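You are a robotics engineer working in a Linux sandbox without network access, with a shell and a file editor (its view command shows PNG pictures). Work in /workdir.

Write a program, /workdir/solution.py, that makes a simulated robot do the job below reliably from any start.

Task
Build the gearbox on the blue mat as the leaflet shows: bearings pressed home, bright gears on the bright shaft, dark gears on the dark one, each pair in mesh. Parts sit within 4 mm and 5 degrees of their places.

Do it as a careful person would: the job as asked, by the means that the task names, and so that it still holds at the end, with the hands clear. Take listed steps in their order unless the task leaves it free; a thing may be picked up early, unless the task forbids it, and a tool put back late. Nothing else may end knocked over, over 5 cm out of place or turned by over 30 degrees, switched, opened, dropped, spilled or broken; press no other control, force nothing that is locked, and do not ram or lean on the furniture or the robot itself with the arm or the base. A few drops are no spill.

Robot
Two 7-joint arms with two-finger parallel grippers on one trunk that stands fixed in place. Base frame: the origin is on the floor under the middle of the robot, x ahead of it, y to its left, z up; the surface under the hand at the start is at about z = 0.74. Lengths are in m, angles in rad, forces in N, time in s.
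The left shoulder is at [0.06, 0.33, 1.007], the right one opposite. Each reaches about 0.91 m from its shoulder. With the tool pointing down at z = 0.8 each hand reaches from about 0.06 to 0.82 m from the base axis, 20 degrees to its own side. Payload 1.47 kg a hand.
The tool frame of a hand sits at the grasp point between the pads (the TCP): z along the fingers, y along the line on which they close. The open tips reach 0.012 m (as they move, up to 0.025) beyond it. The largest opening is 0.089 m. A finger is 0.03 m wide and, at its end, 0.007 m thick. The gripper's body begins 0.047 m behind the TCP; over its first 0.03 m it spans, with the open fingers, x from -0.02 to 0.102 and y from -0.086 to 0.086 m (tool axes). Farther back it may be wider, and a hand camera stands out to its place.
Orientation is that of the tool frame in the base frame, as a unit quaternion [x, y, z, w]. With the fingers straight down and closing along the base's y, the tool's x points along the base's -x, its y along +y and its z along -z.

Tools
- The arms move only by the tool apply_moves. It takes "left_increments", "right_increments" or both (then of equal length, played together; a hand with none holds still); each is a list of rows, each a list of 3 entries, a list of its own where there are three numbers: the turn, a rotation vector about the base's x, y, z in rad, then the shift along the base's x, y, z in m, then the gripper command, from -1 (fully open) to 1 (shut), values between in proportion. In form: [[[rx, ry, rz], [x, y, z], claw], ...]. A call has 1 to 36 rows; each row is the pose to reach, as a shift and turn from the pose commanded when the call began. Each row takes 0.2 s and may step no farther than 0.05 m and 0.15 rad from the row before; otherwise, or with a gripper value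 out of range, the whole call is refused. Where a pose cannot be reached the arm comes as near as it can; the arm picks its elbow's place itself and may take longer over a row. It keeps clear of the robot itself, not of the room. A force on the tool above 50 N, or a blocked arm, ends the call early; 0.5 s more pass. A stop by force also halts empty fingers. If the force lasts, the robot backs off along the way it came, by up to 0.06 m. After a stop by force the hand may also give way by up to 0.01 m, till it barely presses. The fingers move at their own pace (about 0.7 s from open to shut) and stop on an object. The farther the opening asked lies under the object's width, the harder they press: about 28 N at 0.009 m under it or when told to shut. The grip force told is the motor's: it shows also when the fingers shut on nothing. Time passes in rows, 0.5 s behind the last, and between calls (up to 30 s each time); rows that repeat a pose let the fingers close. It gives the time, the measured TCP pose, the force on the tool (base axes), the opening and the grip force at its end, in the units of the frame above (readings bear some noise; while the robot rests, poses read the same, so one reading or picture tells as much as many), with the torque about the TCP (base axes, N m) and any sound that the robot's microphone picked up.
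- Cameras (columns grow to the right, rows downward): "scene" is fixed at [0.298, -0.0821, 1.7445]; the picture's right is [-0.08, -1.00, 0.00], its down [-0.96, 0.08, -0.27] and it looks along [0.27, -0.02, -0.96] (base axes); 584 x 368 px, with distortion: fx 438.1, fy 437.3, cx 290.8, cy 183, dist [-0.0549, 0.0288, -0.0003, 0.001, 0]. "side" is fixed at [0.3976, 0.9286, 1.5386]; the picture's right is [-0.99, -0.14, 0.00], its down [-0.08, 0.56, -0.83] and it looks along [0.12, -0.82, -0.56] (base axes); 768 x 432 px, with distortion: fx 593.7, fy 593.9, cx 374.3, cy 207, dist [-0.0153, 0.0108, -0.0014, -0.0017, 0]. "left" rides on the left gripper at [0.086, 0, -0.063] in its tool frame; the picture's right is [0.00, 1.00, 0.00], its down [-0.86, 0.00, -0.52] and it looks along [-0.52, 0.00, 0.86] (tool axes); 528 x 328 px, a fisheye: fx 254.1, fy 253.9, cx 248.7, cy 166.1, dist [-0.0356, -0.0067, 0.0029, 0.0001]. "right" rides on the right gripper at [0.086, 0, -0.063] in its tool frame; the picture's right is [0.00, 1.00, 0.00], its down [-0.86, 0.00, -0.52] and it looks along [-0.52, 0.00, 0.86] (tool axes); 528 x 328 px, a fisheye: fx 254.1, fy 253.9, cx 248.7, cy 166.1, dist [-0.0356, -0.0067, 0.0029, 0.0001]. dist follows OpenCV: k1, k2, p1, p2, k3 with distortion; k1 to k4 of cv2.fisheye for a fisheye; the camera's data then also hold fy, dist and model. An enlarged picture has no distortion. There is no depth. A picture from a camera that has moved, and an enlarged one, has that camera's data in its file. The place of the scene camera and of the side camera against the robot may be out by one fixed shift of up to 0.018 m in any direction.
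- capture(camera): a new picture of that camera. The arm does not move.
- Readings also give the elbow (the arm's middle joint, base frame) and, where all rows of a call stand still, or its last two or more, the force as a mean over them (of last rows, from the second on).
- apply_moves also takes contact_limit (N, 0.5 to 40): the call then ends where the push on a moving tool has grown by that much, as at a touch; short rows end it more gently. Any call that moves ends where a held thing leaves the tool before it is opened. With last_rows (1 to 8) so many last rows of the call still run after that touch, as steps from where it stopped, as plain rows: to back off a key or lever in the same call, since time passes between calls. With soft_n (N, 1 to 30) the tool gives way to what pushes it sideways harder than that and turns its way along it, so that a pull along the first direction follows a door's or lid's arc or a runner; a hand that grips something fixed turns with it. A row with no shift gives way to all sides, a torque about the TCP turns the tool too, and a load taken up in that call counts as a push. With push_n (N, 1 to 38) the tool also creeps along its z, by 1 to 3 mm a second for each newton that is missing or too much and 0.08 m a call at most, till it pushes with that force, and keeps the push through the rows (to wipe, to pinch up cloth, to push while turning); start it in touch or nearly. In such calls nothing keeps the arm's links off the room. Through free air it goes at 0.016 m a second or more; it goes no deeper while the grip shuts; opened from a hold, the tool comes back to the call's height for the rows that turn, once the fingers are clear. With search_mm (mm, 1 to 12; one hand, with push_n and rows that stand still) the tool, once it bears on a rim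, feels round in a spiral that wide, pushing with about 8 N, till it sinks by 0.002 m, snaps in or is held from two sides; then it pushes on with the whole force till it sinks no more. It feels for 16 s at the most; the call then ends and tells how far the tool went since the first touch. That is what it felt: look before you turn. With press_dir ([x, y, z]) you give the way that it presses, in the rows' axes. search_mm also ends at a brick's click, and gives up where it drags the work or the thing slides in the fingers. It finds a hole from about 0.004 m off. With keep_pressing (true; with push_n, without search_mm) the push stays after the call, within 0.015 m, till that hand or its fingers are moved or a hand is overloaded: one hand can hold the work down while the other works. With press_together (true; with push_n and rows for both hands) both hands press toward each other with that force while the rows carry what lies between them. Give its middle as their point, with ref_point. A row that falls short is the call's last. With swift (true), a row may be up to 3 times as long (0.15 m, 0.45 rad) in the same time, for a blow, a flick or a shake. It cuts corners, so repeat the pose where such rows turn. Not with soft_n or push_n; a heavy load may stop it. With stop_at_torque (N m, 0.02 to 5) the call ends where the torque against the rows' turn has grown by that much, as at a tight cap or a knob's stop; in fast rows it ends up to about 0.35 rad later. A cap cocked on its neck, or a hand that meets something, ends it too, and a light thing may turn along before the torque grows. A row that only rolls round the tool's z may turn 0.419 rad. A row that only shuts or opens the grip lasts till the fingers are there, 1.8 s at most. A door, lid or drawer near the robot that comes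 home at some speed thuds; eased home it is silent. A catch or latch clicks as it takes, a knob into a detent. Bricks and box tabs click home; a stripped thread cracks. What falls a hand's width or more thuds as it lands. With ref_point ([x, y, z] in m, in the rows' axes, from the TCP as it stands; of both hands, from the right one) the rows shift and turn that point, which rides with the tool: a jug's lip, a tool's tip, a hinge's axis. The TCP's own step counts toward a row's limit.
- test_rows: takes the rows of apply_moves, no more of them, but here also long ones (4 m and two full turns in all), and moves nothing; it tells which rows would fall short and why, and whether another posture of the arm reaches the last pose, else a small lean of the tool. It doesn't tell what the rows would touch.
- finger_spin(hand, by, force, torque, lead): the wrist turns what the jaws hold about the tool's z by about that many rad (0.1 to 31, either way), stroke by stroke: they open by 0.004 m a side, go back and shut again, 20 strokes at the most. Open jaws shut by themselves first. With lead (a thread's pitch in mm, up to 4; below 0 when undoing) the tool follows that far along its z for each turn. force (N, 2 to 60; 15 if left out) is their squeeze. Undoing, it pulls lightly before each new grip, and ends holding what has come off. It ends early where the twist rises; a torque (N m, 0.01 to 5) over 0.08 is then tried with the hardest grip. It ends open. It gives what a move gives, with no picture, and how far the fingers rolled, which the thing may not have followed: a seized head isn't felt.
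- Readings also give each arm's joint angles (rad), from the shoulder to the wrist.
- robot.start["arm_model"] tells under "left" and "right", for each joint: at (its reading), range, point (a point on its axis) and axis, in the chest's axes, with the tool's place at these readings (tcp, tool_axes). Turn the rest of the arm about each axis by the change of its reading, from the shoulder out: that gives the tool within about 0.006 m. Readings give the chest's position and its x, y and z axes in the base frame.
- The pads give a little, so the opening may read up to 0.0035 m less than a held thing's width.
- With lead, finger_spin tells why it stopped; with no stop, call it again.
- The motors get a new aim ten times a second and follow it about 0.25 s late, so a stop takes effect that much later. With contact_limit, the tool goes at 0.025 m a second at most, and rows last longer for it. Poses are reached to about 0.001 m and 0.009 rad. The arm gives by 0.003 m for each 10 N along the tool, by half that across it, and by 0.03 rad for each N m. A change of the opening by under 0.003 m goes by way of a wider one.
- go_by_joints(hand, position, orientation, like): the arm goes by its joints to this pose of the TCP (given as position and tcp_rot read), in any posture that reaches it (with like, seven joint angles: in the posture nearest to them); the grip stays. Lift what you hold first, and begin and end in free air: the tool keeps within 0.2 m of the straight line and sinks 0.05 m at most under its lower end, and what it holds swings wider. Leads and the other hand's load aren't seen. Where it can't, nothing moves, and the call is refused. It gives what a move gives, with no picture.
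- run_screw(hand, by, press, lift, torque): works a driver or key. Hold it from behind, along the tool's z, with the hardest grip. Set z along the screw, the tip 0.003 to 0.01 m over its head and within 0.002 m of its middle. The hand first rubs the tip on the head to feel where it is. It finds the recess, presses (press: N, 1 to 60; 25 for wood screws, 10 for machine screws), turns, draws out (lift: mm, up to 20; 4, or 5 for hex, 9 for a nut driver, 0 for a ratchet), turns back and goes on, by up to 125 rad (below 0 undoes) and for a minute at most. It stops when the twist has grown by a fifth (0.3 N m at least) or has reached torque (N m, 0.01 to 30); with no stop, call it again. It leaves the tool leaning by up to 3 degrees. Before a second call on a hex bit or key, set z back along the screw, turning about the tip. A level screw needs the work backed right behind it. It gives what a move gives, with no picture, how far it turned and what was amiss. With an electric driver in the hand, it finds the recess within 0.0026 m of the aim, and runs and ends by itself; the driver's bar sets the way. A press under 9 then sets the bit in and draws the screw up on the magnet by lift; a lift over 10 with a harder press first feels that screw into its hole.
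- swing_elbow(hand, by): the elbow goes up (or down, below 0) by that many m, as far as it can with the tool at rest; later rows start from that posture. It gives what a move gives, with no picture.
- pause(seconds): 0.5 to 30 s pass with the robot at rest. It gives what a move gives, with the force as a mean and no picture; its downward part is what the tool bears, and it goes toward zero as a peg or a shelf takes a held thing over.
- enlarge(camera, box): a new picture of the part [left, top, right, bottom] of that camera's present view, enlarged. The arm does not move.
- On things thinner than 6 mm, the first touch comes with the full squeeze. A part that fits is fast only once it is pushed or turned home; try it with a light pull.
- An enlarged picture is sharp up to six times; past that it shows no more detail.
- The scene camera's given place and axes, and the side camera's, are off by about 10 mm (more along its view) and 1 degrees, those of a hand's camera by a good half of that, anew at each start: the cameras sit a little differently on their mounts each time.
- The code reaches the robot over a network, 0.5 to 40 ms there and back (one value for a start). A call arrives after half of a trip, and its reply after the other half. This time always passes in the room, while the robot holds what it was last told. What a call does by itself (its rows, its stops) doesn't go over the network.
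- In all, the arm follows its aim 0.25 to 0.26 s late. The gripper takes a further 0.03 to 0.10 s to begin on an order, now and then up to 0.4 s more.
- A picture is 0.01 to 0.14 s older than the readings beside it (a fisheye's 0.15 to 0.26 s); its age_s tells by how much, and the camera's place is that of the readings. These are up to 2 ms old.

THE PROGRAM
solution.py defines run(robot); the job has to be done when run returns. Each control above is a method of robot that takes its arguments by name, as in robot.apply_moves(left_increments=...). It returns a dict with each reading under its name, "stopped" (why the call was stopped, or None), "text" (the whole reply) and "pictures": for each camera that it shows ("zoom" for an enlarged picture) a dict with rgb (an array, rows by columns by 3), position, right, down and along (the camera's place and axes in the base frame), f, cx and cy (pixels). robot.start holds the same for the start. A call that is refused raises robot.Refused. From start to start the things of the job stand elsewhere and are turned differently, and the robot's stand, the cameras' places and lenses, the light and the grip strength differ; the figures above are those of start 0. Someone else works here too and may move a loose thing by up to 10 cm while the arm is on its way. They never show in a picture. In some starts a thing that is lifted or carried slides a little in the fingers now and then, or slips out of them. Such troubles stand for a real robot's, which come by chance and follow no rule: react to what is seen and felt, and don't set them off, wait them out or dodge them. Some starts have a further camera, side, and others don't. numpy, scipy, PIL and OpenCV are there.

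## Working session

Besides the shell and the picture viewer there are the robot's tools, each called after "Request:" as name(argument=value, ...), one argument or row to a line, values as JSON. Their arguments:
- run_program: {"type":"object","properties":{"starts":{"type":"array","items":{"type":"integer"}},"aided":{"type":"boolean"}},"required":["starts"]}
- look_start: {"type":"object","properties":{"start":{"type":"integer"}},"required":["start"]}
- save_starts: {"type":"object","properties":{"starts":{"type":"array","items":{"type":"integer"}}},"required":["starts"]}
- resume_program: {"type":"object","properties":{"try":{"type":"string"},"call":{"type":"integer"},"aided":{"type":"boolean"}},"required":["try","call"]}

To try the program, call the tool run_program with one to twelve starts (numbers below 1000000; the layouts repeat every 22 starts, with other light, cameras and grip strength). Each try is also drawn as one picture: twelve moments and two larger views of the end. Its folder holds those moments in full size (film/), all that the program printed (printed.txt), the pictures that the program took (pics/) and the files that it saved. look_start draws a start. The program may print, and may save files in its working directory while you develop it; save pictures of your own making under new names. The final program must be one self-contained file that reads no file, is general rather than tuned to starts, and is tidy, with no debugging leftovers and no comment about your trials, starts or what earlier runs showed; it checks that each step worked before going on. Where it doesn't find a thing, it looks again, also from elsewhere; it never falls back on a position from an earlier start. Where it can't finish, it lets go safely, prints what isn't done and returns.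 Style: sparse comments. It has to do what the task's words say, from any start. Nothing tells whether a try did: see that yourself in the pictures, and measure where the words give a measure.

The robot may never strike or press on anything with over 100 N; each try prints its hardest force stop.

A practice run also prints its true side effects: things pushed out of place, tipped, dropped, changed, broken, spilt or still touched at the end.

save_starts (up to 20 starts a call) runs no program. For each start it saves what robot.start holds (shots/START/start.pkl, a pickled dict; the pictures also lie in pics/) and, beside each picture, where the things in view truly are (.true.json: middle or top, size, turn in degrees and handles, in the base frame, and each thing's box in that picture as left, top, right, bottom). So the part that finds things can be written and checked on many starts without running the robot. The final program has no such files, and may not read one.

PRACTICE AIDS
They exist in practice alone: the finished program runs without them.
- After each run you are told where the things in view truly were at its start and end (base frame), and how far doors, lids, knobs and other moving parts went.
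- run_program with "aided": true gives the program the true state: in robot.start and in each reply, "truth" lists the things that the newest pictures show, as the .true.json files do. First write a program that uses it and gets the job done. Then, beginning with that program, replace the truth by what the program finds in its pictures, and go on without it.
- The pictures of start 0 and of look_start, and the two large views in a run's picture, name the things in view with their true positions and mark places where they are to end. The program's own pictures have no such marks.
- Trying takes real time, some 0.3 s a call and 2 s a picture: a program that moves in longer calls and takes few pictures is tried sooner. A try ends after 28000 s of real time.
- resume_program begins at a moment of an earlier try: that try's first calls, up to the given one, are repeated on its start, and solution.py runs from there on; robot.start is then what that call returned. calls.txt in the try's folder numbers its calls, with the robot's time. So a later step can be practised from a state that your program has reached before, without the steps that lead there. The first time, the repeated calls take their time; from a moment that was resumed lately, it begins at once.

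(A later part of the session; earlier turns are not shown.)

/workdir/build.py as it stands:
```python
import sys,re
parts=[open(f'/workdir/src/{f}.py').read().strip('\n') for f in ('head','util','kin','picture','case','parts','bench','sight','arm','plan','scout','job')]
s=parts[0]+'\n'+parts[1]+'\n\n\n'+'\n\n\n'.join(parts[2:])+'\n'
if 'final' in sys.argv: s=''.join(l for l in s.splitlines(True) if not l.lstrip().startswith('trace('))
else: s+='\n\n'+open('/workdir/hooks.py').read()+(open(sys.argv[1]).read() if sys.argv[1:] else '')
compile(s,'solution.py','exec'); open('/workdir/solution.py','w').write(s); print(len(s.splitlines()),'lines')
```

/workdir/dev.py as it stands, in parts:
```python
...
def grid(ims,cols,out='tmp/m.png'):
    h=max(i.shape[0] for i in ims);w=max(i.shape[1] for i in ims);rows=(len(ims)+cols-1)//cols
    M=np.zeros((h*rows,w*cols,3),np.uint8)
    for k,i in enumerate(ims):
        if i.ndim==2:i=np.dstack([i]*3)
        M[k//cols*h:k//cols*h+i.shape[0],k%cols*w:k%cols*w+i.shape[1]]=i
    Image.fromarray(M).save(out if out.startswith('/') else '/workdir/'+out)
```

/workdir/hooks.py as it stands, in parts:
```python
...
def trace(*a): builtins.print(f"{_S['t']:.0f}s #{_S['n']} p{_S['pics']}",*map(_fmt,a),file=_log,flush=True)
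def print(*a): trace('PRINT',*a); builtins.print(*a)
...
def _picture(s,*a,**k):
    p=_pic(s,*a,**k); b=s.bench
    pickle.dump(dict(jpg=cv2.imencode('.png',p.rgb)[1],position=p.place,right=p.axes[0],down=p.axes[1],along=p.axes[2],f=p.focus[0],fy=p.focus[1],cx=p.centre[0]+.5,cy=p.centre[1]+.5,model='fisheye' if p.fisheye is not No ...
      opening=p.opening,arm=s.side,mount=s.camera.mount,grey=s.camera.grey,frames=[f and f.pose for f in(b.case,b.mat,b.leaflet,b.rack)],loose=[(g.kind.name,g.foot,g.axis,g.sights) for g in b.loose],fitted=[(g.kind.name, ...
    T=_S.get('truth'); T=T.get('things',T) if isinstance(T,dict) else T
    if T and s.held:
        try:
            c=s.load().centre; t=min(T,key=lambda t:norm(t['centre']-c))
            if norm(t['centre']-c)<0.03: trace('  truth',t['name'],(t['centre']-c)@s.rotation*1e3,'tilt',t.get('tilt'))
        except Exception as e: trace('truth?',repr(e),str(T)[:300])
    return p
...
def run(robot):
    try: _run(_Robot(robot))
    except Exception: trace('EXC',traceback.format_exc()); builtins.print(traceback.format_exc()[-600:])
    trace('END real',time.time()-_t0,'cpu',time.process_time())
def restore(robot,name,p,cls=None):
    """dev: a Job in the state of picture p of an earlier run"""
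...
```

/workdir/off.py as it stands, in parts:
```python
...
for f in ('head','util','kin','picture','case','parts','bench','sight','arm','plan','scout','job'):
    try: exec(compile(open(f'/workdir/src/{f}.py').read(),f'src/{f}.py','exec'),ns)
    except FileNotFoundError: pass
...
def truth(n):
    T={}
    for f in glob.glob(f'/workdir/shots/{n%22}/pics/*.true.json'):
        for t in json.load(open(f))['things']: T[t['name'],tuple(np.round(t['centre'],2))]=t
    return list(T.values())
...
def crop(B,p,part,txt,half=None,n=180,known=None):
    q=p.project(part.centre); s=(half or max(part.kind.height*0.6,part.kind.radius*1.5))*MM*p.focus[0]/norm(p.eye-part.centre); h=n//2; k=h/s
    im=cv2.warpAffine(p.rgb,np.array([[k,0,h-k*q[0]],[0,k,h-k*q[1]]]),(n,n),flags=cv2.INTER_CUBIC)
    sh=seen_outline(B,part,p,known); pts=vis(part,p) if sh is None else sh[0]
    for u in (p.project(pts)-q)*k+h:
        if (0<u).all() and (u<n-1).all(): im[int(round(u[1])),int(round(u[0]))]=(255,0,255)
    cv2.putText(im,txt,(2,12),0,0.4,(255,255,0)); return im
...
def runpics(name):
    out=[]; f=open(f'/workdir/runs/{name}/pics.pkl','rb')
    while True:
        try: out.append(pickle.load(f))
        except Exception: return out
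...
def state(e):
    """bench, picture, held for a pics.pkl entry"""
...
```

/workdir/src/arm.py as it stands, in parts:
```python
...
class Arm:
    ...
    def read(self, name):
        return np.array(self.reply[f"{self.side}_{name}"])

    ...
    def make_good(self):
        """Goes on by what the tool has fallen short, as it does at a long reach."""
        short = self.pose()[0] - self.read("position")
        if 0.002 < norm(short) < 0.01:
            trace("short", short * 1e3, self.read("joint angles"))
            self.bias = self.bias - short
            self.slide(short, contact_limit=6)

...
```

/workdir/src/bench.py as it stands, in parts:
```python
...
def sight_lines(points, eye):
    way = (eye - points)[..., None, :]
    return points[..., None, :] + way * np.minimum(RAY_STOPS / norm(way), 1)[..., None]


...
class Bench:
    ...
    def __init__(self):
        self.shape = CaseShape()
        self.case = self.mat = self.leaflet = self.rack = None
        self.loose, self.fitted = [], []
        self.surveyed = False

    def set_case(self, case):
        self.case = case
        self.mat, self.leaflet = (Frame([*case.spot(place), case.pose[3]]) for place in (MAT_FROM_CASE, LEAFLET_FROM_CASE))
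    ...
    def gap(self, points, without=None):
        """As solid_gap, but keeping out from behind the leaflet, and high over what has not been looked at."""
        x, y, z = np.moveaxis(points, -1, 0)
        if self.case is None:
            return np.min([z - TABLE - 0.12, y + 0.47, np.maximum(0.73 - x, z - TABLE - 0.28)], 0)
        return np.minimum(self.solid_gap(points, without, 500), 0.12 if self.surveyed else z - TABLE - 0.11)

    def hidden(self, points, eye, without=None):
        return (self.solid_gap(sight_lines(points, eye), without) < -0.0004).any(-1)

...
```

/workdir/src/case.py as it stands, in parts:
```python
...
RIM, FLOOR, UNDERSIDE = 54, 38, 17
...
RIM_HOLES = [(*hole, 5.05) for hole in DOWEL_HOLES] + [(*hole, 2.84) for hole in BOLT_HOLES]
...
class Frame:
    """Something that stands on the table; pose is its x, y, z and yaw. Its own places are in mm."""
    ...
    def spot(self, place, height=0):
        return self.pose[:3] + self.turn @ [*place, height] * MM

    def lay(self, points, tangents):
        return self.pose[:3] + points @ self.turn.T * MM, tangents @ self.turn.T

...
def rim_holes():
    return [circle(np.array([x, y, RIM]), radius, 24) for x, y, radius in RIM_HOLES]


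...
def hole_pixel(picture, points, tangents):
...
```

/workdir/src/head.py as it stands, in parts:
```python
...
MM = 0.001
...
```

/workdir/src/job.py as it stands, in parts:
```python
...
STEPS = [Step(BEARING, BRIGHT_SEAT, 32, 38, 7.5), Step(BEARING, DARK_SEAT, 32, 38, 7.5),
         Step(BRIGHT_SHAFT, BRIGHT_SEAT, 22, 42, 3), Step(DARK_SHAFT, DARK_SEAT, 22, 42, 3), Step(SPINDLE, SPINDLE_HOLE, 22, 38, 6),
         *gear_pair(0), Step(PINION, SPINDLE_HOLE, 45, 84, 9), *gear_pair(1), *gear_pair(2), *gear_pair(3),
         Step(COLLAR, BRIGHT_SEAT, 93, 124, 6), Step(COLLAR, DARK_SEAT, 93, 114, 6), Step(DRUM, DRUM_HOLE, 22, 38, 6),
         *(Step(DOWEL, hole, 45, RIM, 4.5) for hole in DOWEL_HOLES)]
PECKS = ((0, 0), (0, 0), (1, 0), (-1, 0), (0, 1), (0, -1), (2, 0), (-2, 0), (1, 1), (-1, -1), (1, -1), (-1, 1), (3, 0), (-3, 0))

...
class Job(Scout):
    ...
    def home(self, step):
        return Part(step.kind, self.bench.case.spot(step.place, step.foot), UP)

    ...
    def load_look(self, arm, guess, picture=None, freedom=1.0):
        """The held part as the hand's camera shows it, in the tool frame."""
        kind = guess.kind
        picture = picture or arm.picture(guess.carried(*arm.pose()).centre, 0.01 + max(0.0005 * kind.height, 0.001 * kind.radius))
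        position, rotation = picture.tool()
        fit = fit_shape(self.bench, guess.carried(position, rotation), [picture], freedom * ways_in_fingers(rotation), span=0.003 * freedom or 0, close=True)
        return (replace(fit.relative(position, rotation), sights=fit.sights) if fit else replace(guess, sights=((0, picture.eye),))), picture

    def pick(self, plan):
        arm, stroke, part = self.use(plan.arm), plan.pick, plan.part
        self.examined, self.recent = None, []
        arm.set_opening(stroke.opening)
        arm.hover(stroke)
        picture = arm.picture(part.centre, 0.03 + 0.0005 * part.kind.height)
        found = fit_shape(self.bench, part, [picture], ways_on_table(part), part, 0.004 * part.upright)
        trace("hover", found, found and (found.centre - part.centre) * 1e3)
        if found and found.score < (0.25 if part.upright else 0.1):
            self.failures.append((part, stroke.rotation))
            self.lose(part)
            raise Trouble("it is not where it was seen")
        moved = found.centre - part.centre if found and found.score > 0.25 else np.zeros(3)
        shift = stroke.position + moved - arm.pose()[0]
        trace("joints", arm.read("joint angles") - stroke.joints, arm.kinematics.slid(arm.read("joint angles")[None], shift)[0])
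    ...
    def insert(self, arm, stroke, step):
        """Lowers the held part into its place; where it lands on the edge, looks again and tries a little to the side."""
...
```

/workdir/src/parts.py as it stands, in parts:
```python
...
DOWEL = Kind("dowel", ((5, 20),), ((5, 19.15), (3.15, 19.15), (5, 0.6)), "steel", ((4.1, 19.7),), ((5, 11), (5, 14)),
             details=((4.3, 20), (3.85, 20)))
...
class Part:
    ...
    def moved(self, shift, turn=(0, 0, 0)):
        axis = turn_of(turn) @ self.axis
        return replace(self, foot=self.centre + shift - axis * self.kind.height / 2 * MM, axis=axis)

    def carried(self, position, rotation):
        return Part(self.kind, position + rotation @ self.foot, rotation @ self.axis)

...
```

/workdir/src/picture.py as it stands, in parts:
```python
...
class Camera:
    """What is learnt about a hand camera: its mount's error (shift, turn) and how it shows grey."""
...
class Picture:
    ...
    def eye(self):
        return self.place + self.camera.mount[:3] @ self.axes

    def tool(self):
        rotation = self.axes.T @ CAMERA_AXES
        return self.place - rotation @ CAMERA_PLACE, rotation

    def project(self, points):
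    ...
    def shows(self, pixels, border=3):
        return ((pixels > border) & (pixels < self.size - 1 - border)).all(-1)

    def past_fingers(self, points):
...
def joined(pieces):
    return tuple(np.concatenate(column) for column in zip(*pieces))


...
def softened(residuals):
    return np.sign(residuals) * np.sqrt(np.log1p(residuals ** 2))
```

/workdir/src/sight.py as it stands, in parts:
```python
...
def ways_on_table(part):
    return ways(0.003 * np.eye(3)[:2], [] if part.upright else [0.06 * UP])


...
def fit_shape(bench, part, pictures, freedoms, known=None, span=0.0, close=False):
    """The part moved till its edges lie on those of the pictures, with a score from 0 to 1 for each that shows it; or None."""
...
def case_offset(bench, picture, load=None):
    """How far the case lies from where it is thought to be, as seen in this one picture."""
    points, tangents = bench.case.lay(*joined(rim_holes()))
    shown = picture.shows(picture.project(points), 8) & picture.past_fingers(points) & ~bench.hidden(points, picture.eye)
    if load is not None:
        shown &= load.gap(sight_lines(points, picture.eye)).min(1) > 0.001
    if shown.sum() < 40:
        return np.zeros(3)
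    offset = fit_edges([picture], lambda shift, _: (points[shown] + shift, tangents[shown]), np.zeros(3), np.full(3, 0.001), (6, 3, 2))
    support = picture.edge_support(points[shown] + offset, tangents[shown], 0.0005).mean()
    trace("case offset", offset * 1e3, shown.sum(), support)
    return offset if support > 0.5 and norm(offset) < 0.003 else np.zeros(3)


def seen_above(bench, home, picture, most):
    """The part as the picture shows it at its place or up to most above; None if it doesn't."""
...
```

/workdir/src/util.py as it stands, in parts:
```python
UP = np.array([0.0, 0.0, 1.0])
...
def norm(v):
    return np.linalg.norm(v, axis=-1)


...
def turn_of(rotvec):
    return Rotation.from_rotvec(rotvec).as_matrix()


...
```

Request:
resume_program(
  try="024_start15",
  call=488,
  aided=true,
)

```text
start 15: the program ran to its end; ended at 856 s after 84 calls; force stops 0; side effects: gear dowel is still touched; picture: runs/025_start15/film.png
truly, at the start (base frame, m): long bright shaft middle [0.788, -0.205, 0.796], turned -90.0 degrees; dark shaft middle [0.787, -0.251, 0.791], turned -90.0 degrees; short yellow-plated spindle middle [0.756, -0.427, 0.771], turned -117.0 degrees; shift drum middle [0.627, -0.314, 0.782], turned 60.0 degrees; bronze thrust collar middle [0.509, -0.119, 0.744], turned 63.0 degrees; hollow dowel middle [0.68, -0.269, 0.75], turned 85.0 degrees; bronze thrust collar middle [0.584, -0.195, 0.744], turned 69.0 degrees; bright red-ringed gear middle [0.574, -0.06, 0.746], turned 69.0 degrees; dark red-ringed gear middle [0.439, 0.207, 0.746], turned -73.0 degrees; bright yellow-ringed gear middle [0.463, 0.101, 0.746], turned 143.0 degrees; dark yellow-ringed gear middle [0.585, 0.201, 0.746], turned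 29.0 degrees; bright green-ringed gear middle [0.736, 0.254, 0.746], turned 60.0 degrees; dark green-ringed gear middle [0.689, 0.054, 0.746], turned -175.0 degrees; bright blue-ringed gear middle [0.569, 0.109, 0.746], turned 81.0 degrees; dark blue-ringed gear middle [0.747, 0.17, 0.746], turned 29.0 degrees; white-ringed kick pinion middle [0.478, 0.017, 0.746], turned 143.0 degrees
truly, at the end (base frame, m): long bright shaft middle [0.654, -0.08, 0.813], turned -75.0 degrees; dark shaft middle [0.654, -0.119, 0.808], turned -86.0 degrees; short yellow-plated spindle middle [0.681, -0.159, 0.793], turned -119.0 degrees; shift drum middle [0.704, -0.095, 0.804], turned 76.0 degrees; bronze thrust collar middle [0.654, -0.119, 0.837], turned 60.0 degrees; hollow dowel middle [0.71, -0.181, 0.814], turned 86.0 degrees; bronze thrust collar middle [0.654, -0.08, 0.837], turned 70.0 degrees; bright red-ringed gear middle [0.654, -0.08, 0.791], turned 53.0 degrees; dark red-ringed gear middle [0.654, -0.119, 0.791], turned -93.0 degrees; bright yellow-ringed gear middle [0.653, -0.08, 0.803], turned 124.0 degrees; dark yellow-ringed gear middle [0.654, -0.12, 0.803], turned 44.0 degrees; bright green-ringed gear middle [0.654, -0.08, 0.815], turned 68.0 degrees; dark green-ringed gear middle [0.654, -0.119, 0.815], turned -168.0 degrees; bright blue-ringed gear middle [0.654, -0.08, 0.827], turned 77.0 degrees; dark blue-ringed gear middle [0.654, -0.119, 0.827], turned 72.0 degrees; white-ringed kick pinion middle [0.682, -0.159, 0.791], turned 154.0 degrees
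```

```bash
cd /workdir; cat runs/025_start15/log.txt | grep -v truth | cut -c1-170; grep truth runs/025_start15/log.txt | cut -c1-90 | head -12
```

```text
0s #2 p2 S start [-0.05  0.67  0.56] [0.64 0.7  0.89] [0. 0. 0.] [ 708.  -180.1  841. ]
812s #4 p3 S still [-0.06  0.67  0.47] [0.63 0.81 0.87] [0.1 0.  0.1] [ 708.  -180.1  841. ]
813s #6 p4 S still [-0.05  0.57  0.46] [0.63 0.77 0.8 ] [0.1 0.  0.2] [ 708.  -180.1  841. ]
814s #8 p5 S still [-0.06  0.67  0.46] [0.63 0.79 0.91] [0.1 0.  0.2] [ 708.  -180.1  841. ]
815s #10 p6 S still [-0.06  0.67  0.47] [0.65 0.81 0.88] [0.1 0.  0.2] [ 708.  -180.1  841. ]
816s #12 p7 S (0, 0, 1) [0.74 1.28 0.18] [0.78 0.82 0.87] [0.8 0.8 0. ] [ 708.  -180.1  842. ]
817s #14 p8 S (0, 0, 1) [0.57 1.08 0.36] [0.61 0.72 0.59] [0.7 0.9 0.3] [ 708.  -180.1  843. ]
818s #16 p9 S (0, 0, -1) [0.51 1.37 0.27] [0.62 1.2  0.92] [0.6 0.5 0.2] [ 708.  -180.1  842. ]
819s #18 p10 S (0, 0, -1) [0.53 1.37 0.27] [0.63 1.1  0.78] [0.8 0.6 1. ] [ 708.  -180.1  841. ]
820s #20 p11 S (0, 0, 1) [0.68 1.18 0.06] [0.67 0.48 0.68] [0.5 0.5 0.2] [ 708.  -180.1  842. ]
821s #22 p12 S (0, 0, 1) [1.04 1.78 0.08] [0.75 1.02 0.76] [1.5 1.6 0.1] [ 708.  -180.1  843. ]
822s #24 p13 S (0, 0, -1) [1.05 1.78 1.18] [0.78 0.85 0.78] [1.4 1.5 1.1] [ 708.  -180.1  842. ]
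823s #26 p14 S (0, 0, -1) [1.03 1.87 0.87] [0.64 1.05 0.78] [1.2 1.3 0.8] [ 708.  -180.1  841. ]
824s #28 p15 S (0, 0, 1) [0.37 1.28 1.17] [0.78 0.62 0.64] [0.6 0.6 1. ] [ 708.  -180.1  842. ]
826s #30 p16 S (0, 0, 1) [0.37 1.28 0.17] [0.78 0.67 0.67] [ 0.6  0.7 -0.2] [ 708.  -180.1  843. ]
827s #32 p17 S (0, 0, -1) [0.37 1.38 1.17] [0.78 0.67 0.67] [0.6 0.7 0.9] [ 708.  -180.1  842. ]
828s #34 p18 S (0, 0, -1) [1.16 1.58 0.48] [0.74 0.95 0.59] [1.5 1.3 0.5] [ 708.  -180.1  841. ]
829s #36 p19 S (0.5, 0, 0) [0.66 1.58 0.58] [0.75 0.83 0.6 ] [0.8 1.1 0.3] [ 708.5 -180.1  841. ]
830s #38 p20 S (0.5, 0, 0) [0.8  1.08 0.5 ] [0.86 1.35 1.01] [0.8 0.2 0.2] [ 709.  -180.1  841. ]
831s #40 p21 S (-0.5, 0, 0) [1.3  1.08 0.6 ] [0.86 1.29 1.02] [1.2 0.3 0.1] [ 708.5 -180.1  841. ]
832s #42 p22 S (-0.5, 0, 0) [1.24 1.59 0.49] [0.83 0.98 0.76] [1.2 1.  0.3] [ 708.  -180.1  841. ]
833s #44 p23 S (0, 0.5, 0) [1.24 1.09 0.39] [0.82 1.1  0.7 ] [1.3 0.5 0.4] [ 708.  -179.6  841. ]
834s #46 p24 S (0, 0.5, 0) [1.02 2.16 1.36] [0.57 0.89 1.13] [1.2 1.5 1.4] [ 708.  -179.1  841. ]
835s #48 p25 S (0, -0.5, 0) [1.36 1.36 0.65] [0.46 0.64 0.78] [0.8 1.3 0.2] [ 708.  -179.6  841. ]
836s #50 p26 S (0, -0.5, 0) [1.25 1.96 0.64] [0.38 0.74 0.85] [1.3 1.6 0.5] [ 708.  -180.1  841. ]
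838s #52 p27 S (0.5, 0, 0) [0.75 1.95 0.64] [0.38 0.71 0.89] [0.9 1.5 0.6] [ 708.5 -180.1  841. ]
839s #54 p28 S (0.5, 0, 0) [0.25 1.95 0.64] [0.38 0.71 0.89] [0.4 1.5 0.6] [ 709.  -180.1  841. ]
840s #56 p29 S (-0.5, 0, 0) [0.74 1.95 0.64] [0.38 0.75 0.93] [0.9 1.5 0.6] [ 708.5 -180.1  841. ]
841s #58 p30 S (-0.5, 0, 0) [1.25 1.95 0.64] [0.38 0.71 0.89] [1.4 1.5 0.5] [ 708.  -180.1  841. ]
842s #60 p31 S (0, 0.5, 0) [1.25 1.45 0.64] [0.38 0.71 0.89] [1.4 1.  0.6] [ 708.  -179.6  841. ]
843s #62 p32 S (0, 0.5, 0) [1.24 0.95 0.65] [0.41 0.75 0.92] [1.4 0.5 0.6] [ 708.  -179.1  841. ]
844s #64 p33 S (0, -0.5, 0) [1.24 1.45 0.64] [0.38 0.75 0.91] [1.4 1.  0.6] [ 708.  -179.6  841. ]
845s #66 p34 S (0, -0.5, 0) [1.25 1.95 0.64] [0.38 0.71 0.89] [1.4 1.5 0.6] [ 708.  -180.1  841. ]
846s #68 p35 S up4 [0.96 1.98 0.97] [0.73 0.53 0.91] [1.2 1.3 1.3] [ 708.  -180.1  845. ]
848s #70 p36 S down4 slow [2.05 1.4  0.5 ] [1.04 0.81 0.82] [ 2.   0.6 -0.2] [ 708.  -180.1  841. ]
849s #72 p37 S up4 [1.86 0.48 0.28] [0.8  0.71 0.7 ] [2.1 0.4 0.2] [ 708.  -180.1  845. ]
851s #74 p38 S down4 slow [1.75 1.39 0.49] [0.86 1.08 0.56] [1.7 0.9 0. ] [ 708.  -180.1  841. ]
852s #76 p39 S up4 [1.47 1.48 0.76] [0.67 0.58 0.69] [1.6 0.7 1. ] [ 708.  -180.1  845. ]
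853s #78 p40 S down4 slow [1.22 1.27 0.07] [0.6  1.34 0.75] [1.5 0.9 0. ] [ 708.  -180.1  841. ]
854s #80 p41 S up4 [1.51 1.39 0.76] [0.74 0.38 0.41] [1.5 0.8 0.3] [ 708.  -180.1  845. ]
856s #82 p42 S down4 slow [1.32 1.47 0.88] [0.66 1.22 0.76] [1.6 0.7 0.6] [ 708.  -180.1  841. ]
0s #1 p1   truth hollow dowel [ 2.01 -0.42  0.53] tilt 1
0s #2 p2   truth hollow dowel [ 2.   -0.42  0.53] tilt 1
812s #4 p3   truth hollow dowel [ 2.01 -0.43  0.43] tilt 1
813s #6 p4   truth hollow dowel [ 1.91 -0.44  0.43] tilt 1
814s #8 p5   truth hollow dowel [ 2.01 -0.43  0.43] tilt 1
815s #10 p6   truth hollow dowel [ 2.01 -0.43  0.43] tilt 1
816s #12 p7   truth hollow dowel [1.43 0.25 0.14] tilt 1
817s #14 p8   truth hollow dowel [1.27 0.03 0.33] tilt 1
818s #16 p9   truth hollow dowel [1.57 0.04 0.24] tilt 1
819s #18 p10   truth hollow dowel [1.57 0.06 0.24] tilt 1
820s #20 p11   truth hollow dowel [1.34 0.17 0.03] tilt 1
821s #22 p12   truth hollow dowel [ 2.09 -0.31  0.04] tilt 1
```

```bash
cd /workdir && grep -h -i "search_mm\|felt\|spiral\|feel" runs/018_start*/log.txt runs/01[0-7]_start*/log.txt 2>/dev/null | cut -c1-420 | head -30; grep -n "search_mm" -B6 -A8 old/src_018/job.py | head -70
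```

```text
290-        short = self.lower(arm, goal, mouth, 3 if step.kind is DOWEL else 5)
291-        for _ in range(4):
292-            foot = arm.load().foot
293-            if short < 0.0025 or (step.kind is BEARING and foot[2] < mouth + 0.003):
294-                return
295-            if foot[2] > mouth - 0.0025:
296:                arm.send([(np.zeros(3), np.zeros(3))] * 2, push_n=10, search_mm=3, press_dir=[0, 0, -1])
297-                arm.adopt_reading()
298-                trace("searched", (arm.load().foot - foot) * 1e3)
299-                goal = at_height(arm.load().foot, goal[2])
300-            elif step.kind.teeth and short < 0.011:
301-                swing = 0.5 * math.pi / step.kind.teeth
302-                turns = [angle * swing * UP for angle in (0.5, 1, 0.5, 0, -0.5, -1, -0.5, 0)]
303-                arm.send([(turn, -0.0004 * index * UP) for index, turn in enumerate(turns, 1)], ref_point=(foot - arm.pose()[0]).tolist())
304-                trace("twisted", arm.read("ft_force"))
```

```bash
cd /workdir && grep -B2 -A3 "searched" runs/018_start*/log.txt | cut -c10-260 | head -90
```

```text
start15/log.txt-483s #296 p100 case offset [0.11 0.21 0.42] [ 0.28  0.05 -0.39] 120 0.94
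start15/log.txt-484s #297 p100 lowered True 65.98 [ 0.5  -0.54 -0.14]
start15/log.txt:501s #298 p100 searched [-1.28 -2.66 -2.9 ]
start15/log.txt-505s #299 p100 lowered True 23.59 [ 0.82  0.64 -1.01]
start15/log.txt-508s #300 p100 lowered True 23.69 [ 0.53 -0.57  0.37]
start15/log.txt-510s #301 p100   > apply_moves stopped in row 8 (right hand): the force on the tool changed by as much as was asked; the commanded pose now l ['heard: pop']

start15/log.txt-794s #482 p162 case offset [-0.08 -0.08  0.38] [ 0.09 -0.07 -0.38] 57 0.97
start15/log.txt-797s #483 p162 lowered True 14.57 [ 0.65 -0.31  2.4 ]
start15/log.txt:814s #484 p162 searched [ 2.52  3.76 -1.3 ]
start15/log.txt-817s #485 p162 lowered True 12.19 [ 0.65 -0.42 -0.22]
start15/log.txt-819s #486 p162 lowered True 12.10 [-0.3  -0.56  1.3 ]
start15/log.txt-822s #487 p162 lowered True 11.21 [0.39 0.24 0.79]

start15/log.txt-902s #531 p176 lowered True 11.90 [0.24 0.27 0.9 ]
start15/log.txt-910s #532 p176   > apply_moves stopped in row 2 (right hand): it sank and bears again, or is held from two sides; the commanded pose is now t []
start15/log.txt:910s #532 p176 searched [-0.91 -0.33 -9.7 ]
start15/log.txt-912s #533 p176 lowered False 0.00 [ 0.41  2.65 -3.54]
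start15/log.txt-915s #536 p177 seated dowel@[612.4 -55.2 785.9] s0.46x1 1.19
start15/log.txt-915s #536 p177 STEP dowel 0

start15/log.txt-930s #550 p182 lowered True 11.11 [ 0.78 -0.62 -0.5 ]
start15/log.txt-936s #551 p182   > apply_moves stopped in row 2 (right hand): it sank and bears again, or is held from two sides; the commanded pose is now t []
start15/log.txt:936s #551 p182 searched [-1.08  0.05 -9.9 ]
start15/log.txt-938s #552 p182 lowered False 0.00 [-0.35  2.86 -4.23]
start15/log.txt-941s #555 p183 seated dowel@[ 709.2 -179.4  784.4] s0.50x1 -0.30
start15/log.txt-944s #556 p183 PRINT The gearbox is built.

start2/log.txt-214s #113 p40 lowered True 18.86 [ 0.17  1.29 -0.8 ]
start2/log.txt-226s #114 p40   > apply_moves stopped in row 2 (right hand): it sank and bears again, or is held from two sides; the commanded pose is now t []
start2/log.txt:226s #114 p40 searched [  0.55  -3.82 -21.2 ]
start2/log.txt-228s #117 p41 seated dshaft@[ 604.2 -169.2  761.4] s0.52x1 -0.79
start2/log.txt-228s #117 p41 STEP spindle 0
start2/log.txt-230s #119 p42 loose collar(574,-257)0.98 dred(473,-33)0.94 collar(717,-141)0.89 dowel(726,-50)0.73 dowel(567,2)0.74 spindle(592,-307)0.68 dgreen(659,9)0.92 dowel(684,-66)0.43? dyellow(639,171)0.95 bgreen(727,153)0.87 kickpinion(839,155)

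start2/log.txt-664s #413 p143 lowered True 15.47 [-0.45  0.5   2.  ]
start2/log.txt-674s #414 p143   > apply_moves stopped in row 2 (right hand): it sank and bears again, or is held from two sides; the commanded pose is now t []
start2/log.txt:674s #414 p143 searched [ -0.17   0.63 -15.23]
start2/log.txt-675s #415 p143 lowered False 0.00 [-0.3   0.02  2.99]
start2/log.txt-679s #418 p144 seated shiftdrum@[ 654.3 -144.4  763.5] s0.55x1 1.35
start2/log.txt-679s #418 p144 STEP dowel 0

start2/log.txt-715s #448 p155 case offset [-0.35  0.25  0.21] [ 0.4  -0.01 -0.26] 90 0.89
start2/log.txt-718s #449 p155 lowered True 8.85 [-0.47 -0.56 -0.34]
start2/log.txt:735s #450 p155 searched [-0.89  0.82 -2.76]
start2/log.txt-737s #451 p155 lowered False 0.00 [ -1.62  -4.84 -12.33]
start2/log.txt-740s #454 p156 seated dowel@[ 659.5 -229.8  786.8] s0.23x1 1.65
start2/log.txt-744s #455 p156 PRINT The gearbox is built.

start5/log.txt-609s #404 p134 lowered True 17.76 [0.03 0.1  2.  ]
start5/log.txt-615s #405 p134   > apply_moves stopped in row 2 (right hand): it sank and bears again, or is held from two sides; the commanded pose is now t []
start5/log.txt:615s #405 p134 searched [ -1.44   1.56 -15.49]
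start5/log.txt-617s #406 p134 lowered False 0.00 [-1.64  0.9  -3.49]
start5/log.txt-620s #409 p135 seated shiftdrum@[654.1 -95.8 763.7] s0.65x1 1.69
start5/log.txt-620s #409 p135 STEP dowel 0

start5/log.txt-644s #423 p140 lowered True 9.93 [-0.08 -0.42 -0.19]
start5/log.txt-648s #424 p140   > apply_moves stopped in row 2 (right hand): it sank and bears again, or is held from two sides; the commanded pose is now t []
start5/log.txt:648s #424 p140 searched [-0.26 -1.44 -9.17]
start5/log.txt-650s #425 p140 lowered False 0.00 [ 0.16  0.19 -1.73]
start5/log.txt-652s #428 p141 seated dowel@[562.9 -56.9 785.4] s0.54x1 0.44
start5/log.txt-652s #428 p141 STEP dowel 0

start5/log.txt-676s #442 p146 lowered True 9.25 [0.23 0.66 0.88]
start5/log.txt-684s #443 p146   > apply_moves stopped in row 2 (right hand): it sank and bears again, or is held from two sides; the commanded pose is now t []
start5/log.txt:684s #443 p146 searched [ 0.8   0.05 -9.23]
start5/log.txt-686s #444 p146 lowered False 0.00 [-0.1  -0.89  0.49]
start5/log.txt-688s #447 p147 seated dowel@[ 659.4 -181.3  783.9] s0.69x1 -1.08
start5/log.txt-692s #448 p147 PRINT The gearbox is built.
```

```bash
cd /workdir && for d in runs/018_start* runs/024_start15; do echo $d $(grep -m1 calibrated $d/log.txt | cut -c1-130); grep "case offset" $d/log.txt | sed 's/.*case offset \[\([^]]*\)\].*/\1/' | python -c "
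import sys,numpy as np
a=np.array([[float(x) for x in l.split()] for l in sys.stdin]); print('   ',len(a),np.median(a,0).round(2),a.std(0).round(2))"; done
cat > tmp/q.py <<'E'
import sys; sys.path.insert(0,'/workdir')
from off import *
E=runpics('024_start15')
for i,e in enumerate(E[:165]):
    if e['frames'][0] is None or e['arm']!='right' or i<2: continue
    B,p,h=state(e)
    if i<7: p.camera.mount=E[8]['mount']; B.case=Frame(E[8]['frames'][0])
    points, tangents = B.case.lay(*joined(rim_holes()))
    shown = p.shows(p.project(points), 8) & p.past_fingers(points) & ~B.hidden(points, p.eye)
    if shown.sum()<150: continue
    o=case_offset(B,p,h and h.carried(*p.tool())); R=p.tool()[1]
    if o.any(): print(i+1,shown.sum(),'range',round(norm(p.eye-points[shown].mean(0))*1e3),'eye z',round(p.eye[2]*1e3),o*1e3,'tool',o@R*1e3,'f',p.focus.round())
E
timeout 300 python tmp/q.py
```

```text
runs/018_start0 32s #15 p6 calibrated right [ 603.61 -129.43 740.13 -2.6 ] [11 11 11 11] [ 2.6 -0.03 1.17 -4.34 -0.41 0.91]
    2 [0.22 0.15 0.5 ] [0.2  0.04 0.02]
runs/018_start15 30s #14 p6 calibrated right [653.62 -79.18 739.7 4.15] [11 11 11 11] [-4.66 -1.52 4.32 4.62 5.15 -9.04]
    19 [0.03 0.2  0.34] [0.23 0.22 0.29]
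runs/018_start2 26s #14 p6 calibrated right [ 604.13 -129.48 740.14 2.09] [ 6 11 9 9] [ 3.17 -2.93 -15.1 -2.29 -0.15 0.87]
    19 [-0.08  0.06  0.19] [0.28 0.21 0.26]
runs/018_start3 30s #14 p6 calibrated right [653.29 -79.39 740.18 9.78] [11 11 11 11] [ 1.92 -3.22 3.67 6.41 -5.18 -1.49]
    4 [-0.03 -0.06  0.48] [0.11 0.14 0.14]
runs/018_start5 29s #14 p6 calibrated right [603.99 -80.89 739.98 1.81] [ 7 11 11 11] [ 3.18 -3.6 -16.13 12.31 -2.81 -0.18]
    19 [0.08 0.17 0.33] [0.1  0.2  0.23]
runs/024_start15 30s #14 p6 calibrated right [653.63 -79.03 740.53 5.37] [11 11 11 11] [-4.69 -0.81 3.55 4.6 5.62 -9.76]
    40 [ 0.04 -0.12  0.52] [0.26 0.22 0.34]
3 264 range 279 eye z 1073 [ 0.14  0.02 -0.37] tool [-0.04 -0.13  0.37] f [458. 458.]
4 264 range 277 eye z 1036 [-0.1   0.11  0.12] tool [ 0.11 -0.02 -0.15] f [458. 458.]
5 264 range 274 eye z 1035 [ 0.11  0.2  -0.48] tool [-0.07  0.11  0.52] f [458. 458.]
6 264 range 278 eye z 1035 [-0.11  0.2  -0.69] tool [-0.04  0.07  0.72] f [458. 458.]
19 240 range 281 eye z 1066 [-0.69 -0.74 -1.09] tool [-1.24 -0.17  0.81] f [403. 403.]
20 240 range 281 eye z 1066 [-0.26 -0.7  -0.52] tool [-0.84  0.17  0.32] f [403. 403.]
50 168 range 223 eye z 959 [ 0.31 -0.1   0.5 ] tool [-0.3  -0.27 -0.44] f [514. 514.]
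51 179 range 175 eye z 932 [ 0.1  -0.08  0.54] tool [-0.16 -0.12 -0.52] f [460. 460.]
52 240 range 206 eye z 961 [ 0.31 -0.09  0.43] tool [-0.29 -0.26 -0.37] f [363. 363.]
58 204 range 270 eye z 1060 [-0.01 -0.09  0.49] tool [ 0.08  0.08 -0.48] f [626. 626.]
69 216 range 184 eye z 963 [0.39 0.04 0.46] tool [-0.25  0.31 -0.46] f [316. 316.]
70 188 range 208 eye z 978 [-0.1  -0.38  0.38] tool [-0.2  -0.34 -0.38] f [546. 546.]
75 185 range 180 eye z 949 [ 0.13 -0.07  0.44] tool [-0.14  0.06 -0.44] f [310. 310.]
76 168 range 203 eye z 972 [-0.13 -0.04 -0.02] tool [ 0.04 -0.13  0.02] f [538. 538.]
87 220 range 184 eye z 961 [ 0.29 -0.09  0.43] tool [-0.27  0.14 -0.43] f [316. 316.]
88 189 range 209 eye z 980 [ 0.03 -0.2   0.17] tool [-0.16 -0.12 -0.17] f [511. 511.]
97 222 range 192 eye z 938 [-0.04  0.18  1.05] tool [-0.29  0.09 -1.02] f [307. 307.]
98 258 range 218 eye z 966 [-0.33 -0.02 -0.38] tool [0.14 0.31 0.37] f [483. 483.]
107 208 range 180 eye z 961 [ 0.04 -0.42  0.27] tool [-0.27  0.33 -0.27] f [314. 314.]
108 151 range 205 eye z 978 [-0.17 -0.52 -0.  ] tool [-0.48  0.25  0.  ] f [487. 487.]
113 168 range 176 eye z 960 [ 0.27 -0.55  0.78] tool [-0.31  0.46 -0.83] f [316. 316.]
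114 192 range 205 eye z 987 [-0.13 -0.15  0.36] tool [-0.14 -0.06 -0.38] f [503. 503.]
119 192 range 182 eye z 961 [ 0.19 -0.31  0.74] tool [-0.18  0.31 -0.74] f [314. 314.]
120 193 range 206 eye z 976 [ 0.37 -0.17  0.52] tool [ 0.03  0.41 -0.52] f [452. 452.]
129 150 range 175 eye z 949 [-0.12 -0.04  0.73] tool [-0.06 -0.12 -0.73] f [313. 313.]
130 168 range 205 eye z 977 [-0.15 -0.16  0.16] tool [-0.17 -0.13 -0.16] f [458. 458.]
136 216 range 188 eye z 963 [ 0.31 -0.15  0.24] tool [-0.33 -0.11 -0.25] f [320. 320.]
137 216 range 204 eye z 980 [0.45 0.27 0.8 ] tool [-0.41  0.33 -0.81] f [438. 438.]
142 180 range 179 eye z 951 [0.19 0.23 0.51] tool [-0.16  0.25 -0.51] f [314. 314.]
143 204 range 207 eye z 980 [0.18 0.02 0.79] tool [-0.18  0.05 -0.79] f [434. 434.]
```

```bash
cd /workdir && cat > tmp/q.py <<'E'
import sys; sys.path.insert(0,'/workdir')
from off import *
E=runpics(sys.argv[1])
good=[]
for i,e in enumerate(E[:165]):
    if e['frames'][0] is None or e['arm']!='right' or i<2 or e['model']: continue
    B,p,h=state(e)
    if i<7: p.camera.mount=E[8]['mount']; B.case=Frame(E[8]['frames'][0])
    points, tangents = B.case.lay(*joined(rim_holes()))
    shown = p.shows(p.project(points), 8) & p.past_fingers(points) & ~B.hidden(points, p.eye)
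    if h: shown&=h.carried(*p.tool()).gap(sight_lines(points,p.eye)).min(1)>0.001
    ok=shown.reshape(11,24).all(1)
    if ok.sum()<6: continue
    o=case_offset(B,p,h and h.carried(*p.tool()))
    if not o.any(): continue
    px=np.array([hole_pixel(p,points[24*k:24*k+24]+o,tangents[24*k:24*k+24]) if ok[k] else [np.nan]*2 for k in range(11)])
    p.smooth=p.rgb=None
    good.append((i+1,p,px,o))
case0=Frame(E[8]['frames'][0]); cam=Camera(); cam.mount=E[8]['mount'].copy()
for _,p,_,_ in good: p.camera=cam
centres=np.array([(x,y,RIM) for x,y,_ in RIM_HOLES])
def fit(G,sf,sc=1e-7):
    poses=[(p.place.copy(),p.axes.copy(),p.focus.copy()) for _,p,_,_ in G]
    guess=np.concatenate([np.zeros(6),case0.pose,[0,0],np.zeros(6*len(G))]); spread=np.array([.006]*3+[.012]*3+[.02,.02,.001,.1]+[sf,sc]+([.0003]*3+[.001]*3)*len(G))
    def gaps(v):
        cam.mount=v[:6]; out=[]
        for (_,p,px,_),(a,b,f),er in zip(G,poses,v[12:].reshape(-1,6)):
            p.place,p.axes,p.focus=a+er[:3],b@turn_of(er[3:]),f*(1+v[10]); out.append(p.project(Frame(v[6:10]).lay(centres*[1+v[11],1+v[11],1],centres)[0])-px)
        return np.array(out)
    v=guess.copy(); v[:6]=E[8]['mount']
    for s in(2,.25): v=least_squares(lambda v:np.concatenate([softened(np.nan_to_num(gaps(v)).ravel()/s),(v-guess)/spread]),v,x_scale=spread).x
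    g=gaps(v); print(len(G),'mount',v[:6]*1e3,'case',v[6:10]*1e3,'f,scale',v[10:12]*1e3,'res',np.nanmedian(norm(g)).round(2),'nuis',v[12:].reshape(-1,6).std(0)*1e3)
    for (_,p,_,_),(a,b,f) in zip(G,poses): p.place,p.axes,p.focus=a,b,f
    return v,g
print([(i,round(math.asin(-p.tool()[1][2,0]),2)) for i,p,_,_ in good])
fit(good[:4],1e-7); fit(good[:4],.01); v,g=fit(good,1e-7); print(v[12:].reshape(-1,6)[:,2]*1e3); fit(good,.01); fit(good,1e-7,.01); fit(good,.01,.01); fit(good[6:],1e-7)
print(np.nanmean(norm(g),0))
E
timeout 500 python tmp/q.py 024_start15
```

```text
[(3, -0.25), (4, 0.25), (5, 0.25), (6, 0.25), (19, -0.25), (20, -0.25), (50, 0.25), (51, 0.25), (52, 0.25), (58, -0.25), (69, -0.0), (70, -0.0), (76, 0.0), (87, -0.0), (88, -0.0), (98, 0.12), (107, 0.0), (108, 0.0), (114, -0.12), (119, 0.0), (120, 0.0), (130, 0.0), (136, -0.0), (137, -0.01), (142, -0.0), (143, -0.0), (149, 0.12)]
4 mount [-4.63  0.01  3.38  6.81  5.39 -9.39] case [653.59 -78.95 740.75   4.96] f,scale [0. 0.] res 0.12 nuis [0.03 0.01 0.12 0.1  0.08 0.16]
4 mount [-4.63 -0.03  2.95  6.86  5.37 -9.27] case [653.58 -78.95 740.67   4.83] f,scale [2.26 0.  ] res 0.1 nuis [0.03 0.01 0.11 0.11 0.08 0.15]
27 mount [-4.5  -1.26  3.93  4.63  4.12 -7.63] case [653.66 -79.11 740.23   2.8 ] f,scale [-0. -0.] res 0.06 nuis [0.14 0.12 0.25 0.3  0.35 0.13]
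[ 0.3   0.11  0.26  0.39  0.51  0.11 -0.13 -0.21 -0.15 -0.23 -0.16 -0.1   0.22 -0.13  0.07  0.52  0.03  0.27 -0.06 -0.29 -0.22  0.12 -0.07 -0.39 -0.11 -0.42 -0.2 ]
27 mount [-4.51 -1.25  3.98  4.66  4.14 -7.68] case [653.66 -79.12 740.25   2.86] f,scale [-0.33 -0.  ] res 0.07 nuis [0.14 0.12 0.25 0.3  0.35 0.13]
27 mount [-4.5  -1.25  4.62  4.71  4.16 -7.66] case [653.7  -79.16 740.45   2.84] f,scale [ 0.   -4.13] res 0.07 nuis [0.13 0.11 0.23 0.32 0.32 0.12]
27 mount [-4.5  -1.26  4.6   4.68  4.14 -7.62] case [653.7  -79.16 740.45   2.79] f,scale [ 0.31 -4.25] res 0.07 nuis [0.13 0.11 0.23 0.33 0.32 0.12]
21 mount [-4.58 -1.01  3.56  4.36  4.44 -8.12] case [653.68 -79.16 740.79   3.36] f,scale [ 0. -0.] res 0.04 nuis [0.13 0.11 0.22 0.27 0.34 0.09]
[0.08 0.32 0.08 0.15 0.07 0.08 0.08 0.09 0.14 0.08 0.09]
```

```bash
cd /workdir && python - <<'E'
def sub(f,a,b,n=1):
    s=open(f'/workdir/src/{f}.py').read(); assert a in s,(f,a); open(f'/workdir/src/{f}.py','w').write(s.replace(a,b))
sub('arm','if 0.002 < norm(short) < 0.01:','if 0.003 < norm(short) < 0.01:')
sub('bench','''        self.surveyed = False

''','''        self.surveyed = False
        self.lifts = [0.0]  # how much higher the case has looked from close by

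''')
sub('sight','''    return offset if support > 0.5 and norm(offset) < 0.003 else np.zeros(3)
''','''    if support < 0.5 or norm(offset) > 0.003:
        return np.median(bench.lifts) * UP
    bench.lifts.append(offset[2])
    return offset
''')
sub('sight','''    if shown.sum() < 40:
        return np.zeros(3)
''','''    if shown.sum() < 40:
        return np.median(bench.lifts) * UP
''')
sub('job','found = fit_shape(self.bench, part, [picture], ways_on_table(part), part, 0.004 * part.upright)','found = fit_shape(self.bench, part.moved(np.median(self.bench.lifts) * UP), [picture], ways_on_table(part), part, 0.004 * part.upright)')
sub('job','span=0.003 * freedom or 0,','span=0.003 * freedom,')
sub('job','PECKS = ((0, 0), (0, 0), (1, 0), (-1, 0), (0, 1), (0, -1), (2, 0), (-2, 0), (1, 1), (-1, -1), (1, -1), (-1, 1), (3, 0), (-3, 0))',
 'PECKS = ((0, 0), (0, 0), (1, 0), (-1, 0), (0, 0.5), (0, -0.5), (1, 0.5), (-1, -0.5), (2, 0), (-2, 0), (0, 0), (1, -0.5), (-1, 0.5), (0, 1), (0, -1), (3, 0), (-3, 0))')
s=open('/workdir/hooks.py').read()
s=s.replace("'cpu',time.process_time())","'cpu',time.process_time(),'MB',__import__('resource').getrusage(0).ru_maxrss//1000)")
s=s.replace("if norm(t['centre']-c)<0.03: trace('  truth'","if 0.002<norm(t['centre']-c)<0.03: trace('  truth'")
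open('/workdir/hooks.py','w').write(s)
E
cat > tmp/q.py <<'E'
import sys; sys.path.insert(0,'/workdir')
from off import *
E=runpics('024_start15'); ims=[]
for i,st in ((159,17),(210,18)):
    B,p,h=state(E[i-1]); s=STEPS[st]; home=Part(s.kind,B.case.spot(s.place,s.foot),UP); o=case_offset(B,p); g=seen_above(B,home,p,0.01); print(o*1e3,(g.foot-home.foot)*1e3,g.score)
    for x in (home,g): ims.append(crop(B,p,x.moved(o),'',14,420))
grid(ims,4)
E
timeout 100 python tmp/q.py; python build.py
```

```text
[0.29 0.12 0.32] [ 0.04 -0.33  1.14] 0.6047316535487754
[-0.63  0.21  0.97] [-0.06 -0.25  1.57] 0.5840785751115507
2194 lines
```

View /workdir/tmp/m.png

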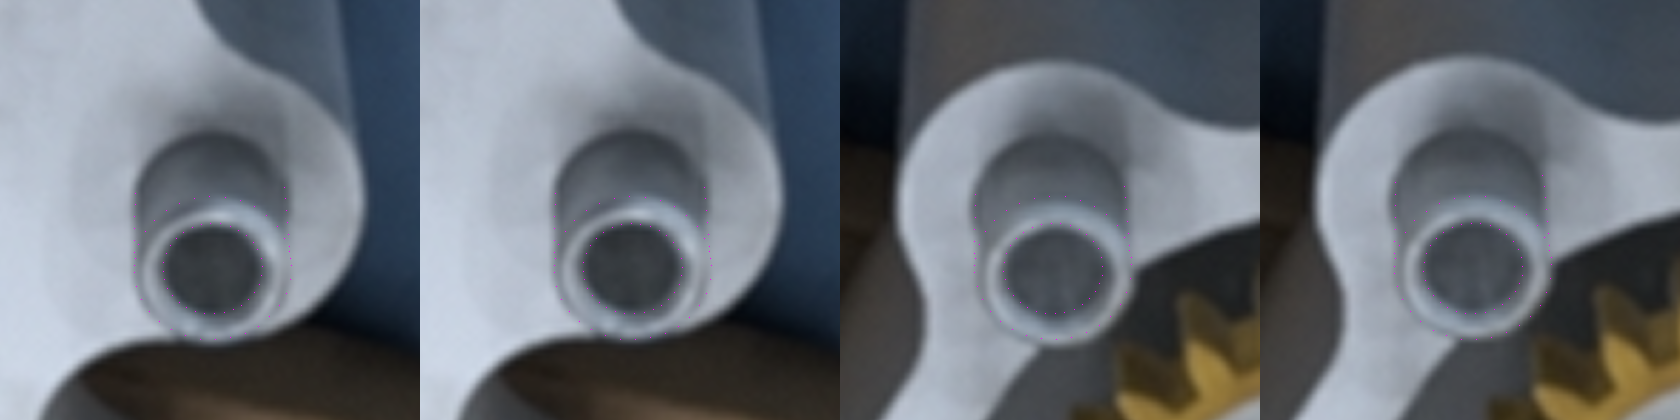

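```bash
cd /workdir && cat > tmp/q.py <<'E'
import sys,re; sys.path.insert(0,'/workdir')
from off import *
ims=[]
V={'old':DOWEL,'mid':replace(DOWEL,marks=((4.9,19.4),(3.5,19.7),(5,0.6))),'top':replace(DOWEL,marks=((4.9,19.4),(3.7,20),(5,0.6)))}
for run in ('024_start15','018_start15','018_start2','018_start5'):
    E=runpics(run); L=open(f'/workdir/runs/{run}/log.txt').read()
    for m in re.finditer(r' p(\d+) hover dowel@\[([^\]]*)\]',L):
        i=int(m[1]); c=np.array([float(x) for x in m[2].split()])*MM
        B,p,h=state(E[i-1]); k=min(B.loose,key=lambda g:norm(g.centre-c)); R=p.tool()[1]
        t=min(truth(int(run.split('start')[1])),key=lambda t:norm(t['centre']-c))
        out=[]
        for name,kind in V.items():
            for close in (False,True):
                g=fit_shape(B,replace(k,kind=kind),[p],ways_on_table(k),k,0.004,close); out.append(f"{name}{int(close)} {((g.centre-k.centre)@R*1e3)[:2]} {g.score:.2f}")
        print(run,i,((t['centre']-k.centre)@R*1e3)[:2],*out)
        ims.append(crop(B,p,g,'',14,400,k))
grid(ims,4)
E
timeout 300 python tmp/q.py
```

```text
024_start15 151 [51.28 12.04] old0 [-0.24 -0.08] 0.77 old1 [-0.27 -0.07] 0.67 mid0 [ 0.04 -0.08] 0.65 mid1 [-0.24 -0.11] 0.57 top0 [-0.01 -0.08] 0.62 top1 [-0.4  -0.12] 0.58
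024_start15 161 [0.36 0.09] old0 [-1.03 -0.19] 0.68 old1 [-1.01 -0.18] 0.66 mid0 [-0.9  -0.16] 0.59 mid1 [-0.97 -0.17] 0.61 top0 [-1.  -0.2] 0.66 top1 [-1.04 -0.2 ] 0.64
018_start15 173 [50.83 12.22] old0 [-0.84 -0.21] 0.77 old1 [-0.89 -0.22] 0.68 mid0 [-0.52 -0.21] 0.68 mid1 [-0.85 -0.26] 0.56 top0 [-0.8  -0.21] 0.62 top1 [-0.98 -0.25] 0.58
018_start15 179 [ 0.24 -0.1 ] old0 [-0.18 -0.45] 0.67 old1 [-0.18 -0.45] 0.66 mid0 [-0.06 -0.25] 0.54 mid1 [-0.11 -0.42] 0.60 top0 [-0.13 -0.36] 0.62 top1 [-0.13 -0.44] 0.64
018_start2 146 [-0.09 -0.1 ] old0 [-0.44  0.08] 0.69 old1 [-0.51  0.08] 0.63 mid0 [0.01 0.09] 0.65 mid1 [-0.18  0.11] 0.51 top0 [-0.06  0.09] 0.53 top1 [-0.2   0.11] 0.49
018_start2 152 [ 0.26 -0.58] old0 [-0.95  0.49] 0.69 old1 [-0.96  0.47] 0.65 mid0 [-0.59  0.48] 0.56 mid1 [-0.92  0.45] 0.51 top0 [-0.6   0.49] 0.49 top1 [-0.96  0.45] 0.53
018_start5 137 [0.8 0.5] old0 [-0.   -0.13] 0.65 old1 [-0.01 -0.13] 0.62 mid0 [ 0.31 -0.12] 0.51 mid1 [ 0.12 -0.11] 0.46 top0 [ 0.27 -0.11] 0.48 top1 [ 0.03 -0.13] 0.50
018_start5 143 [ 4.57 69.01] old0 [-0.6   0.13] 0.76 old1 [-0.61  0.15] 0.70 mid0 [-0.34  0.08] 0.57 mid1 [-0.54  0.14] 0.55 top0 [-0.38  0.08] 0.55 top1 [-0.6   0.13] 0.57
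```

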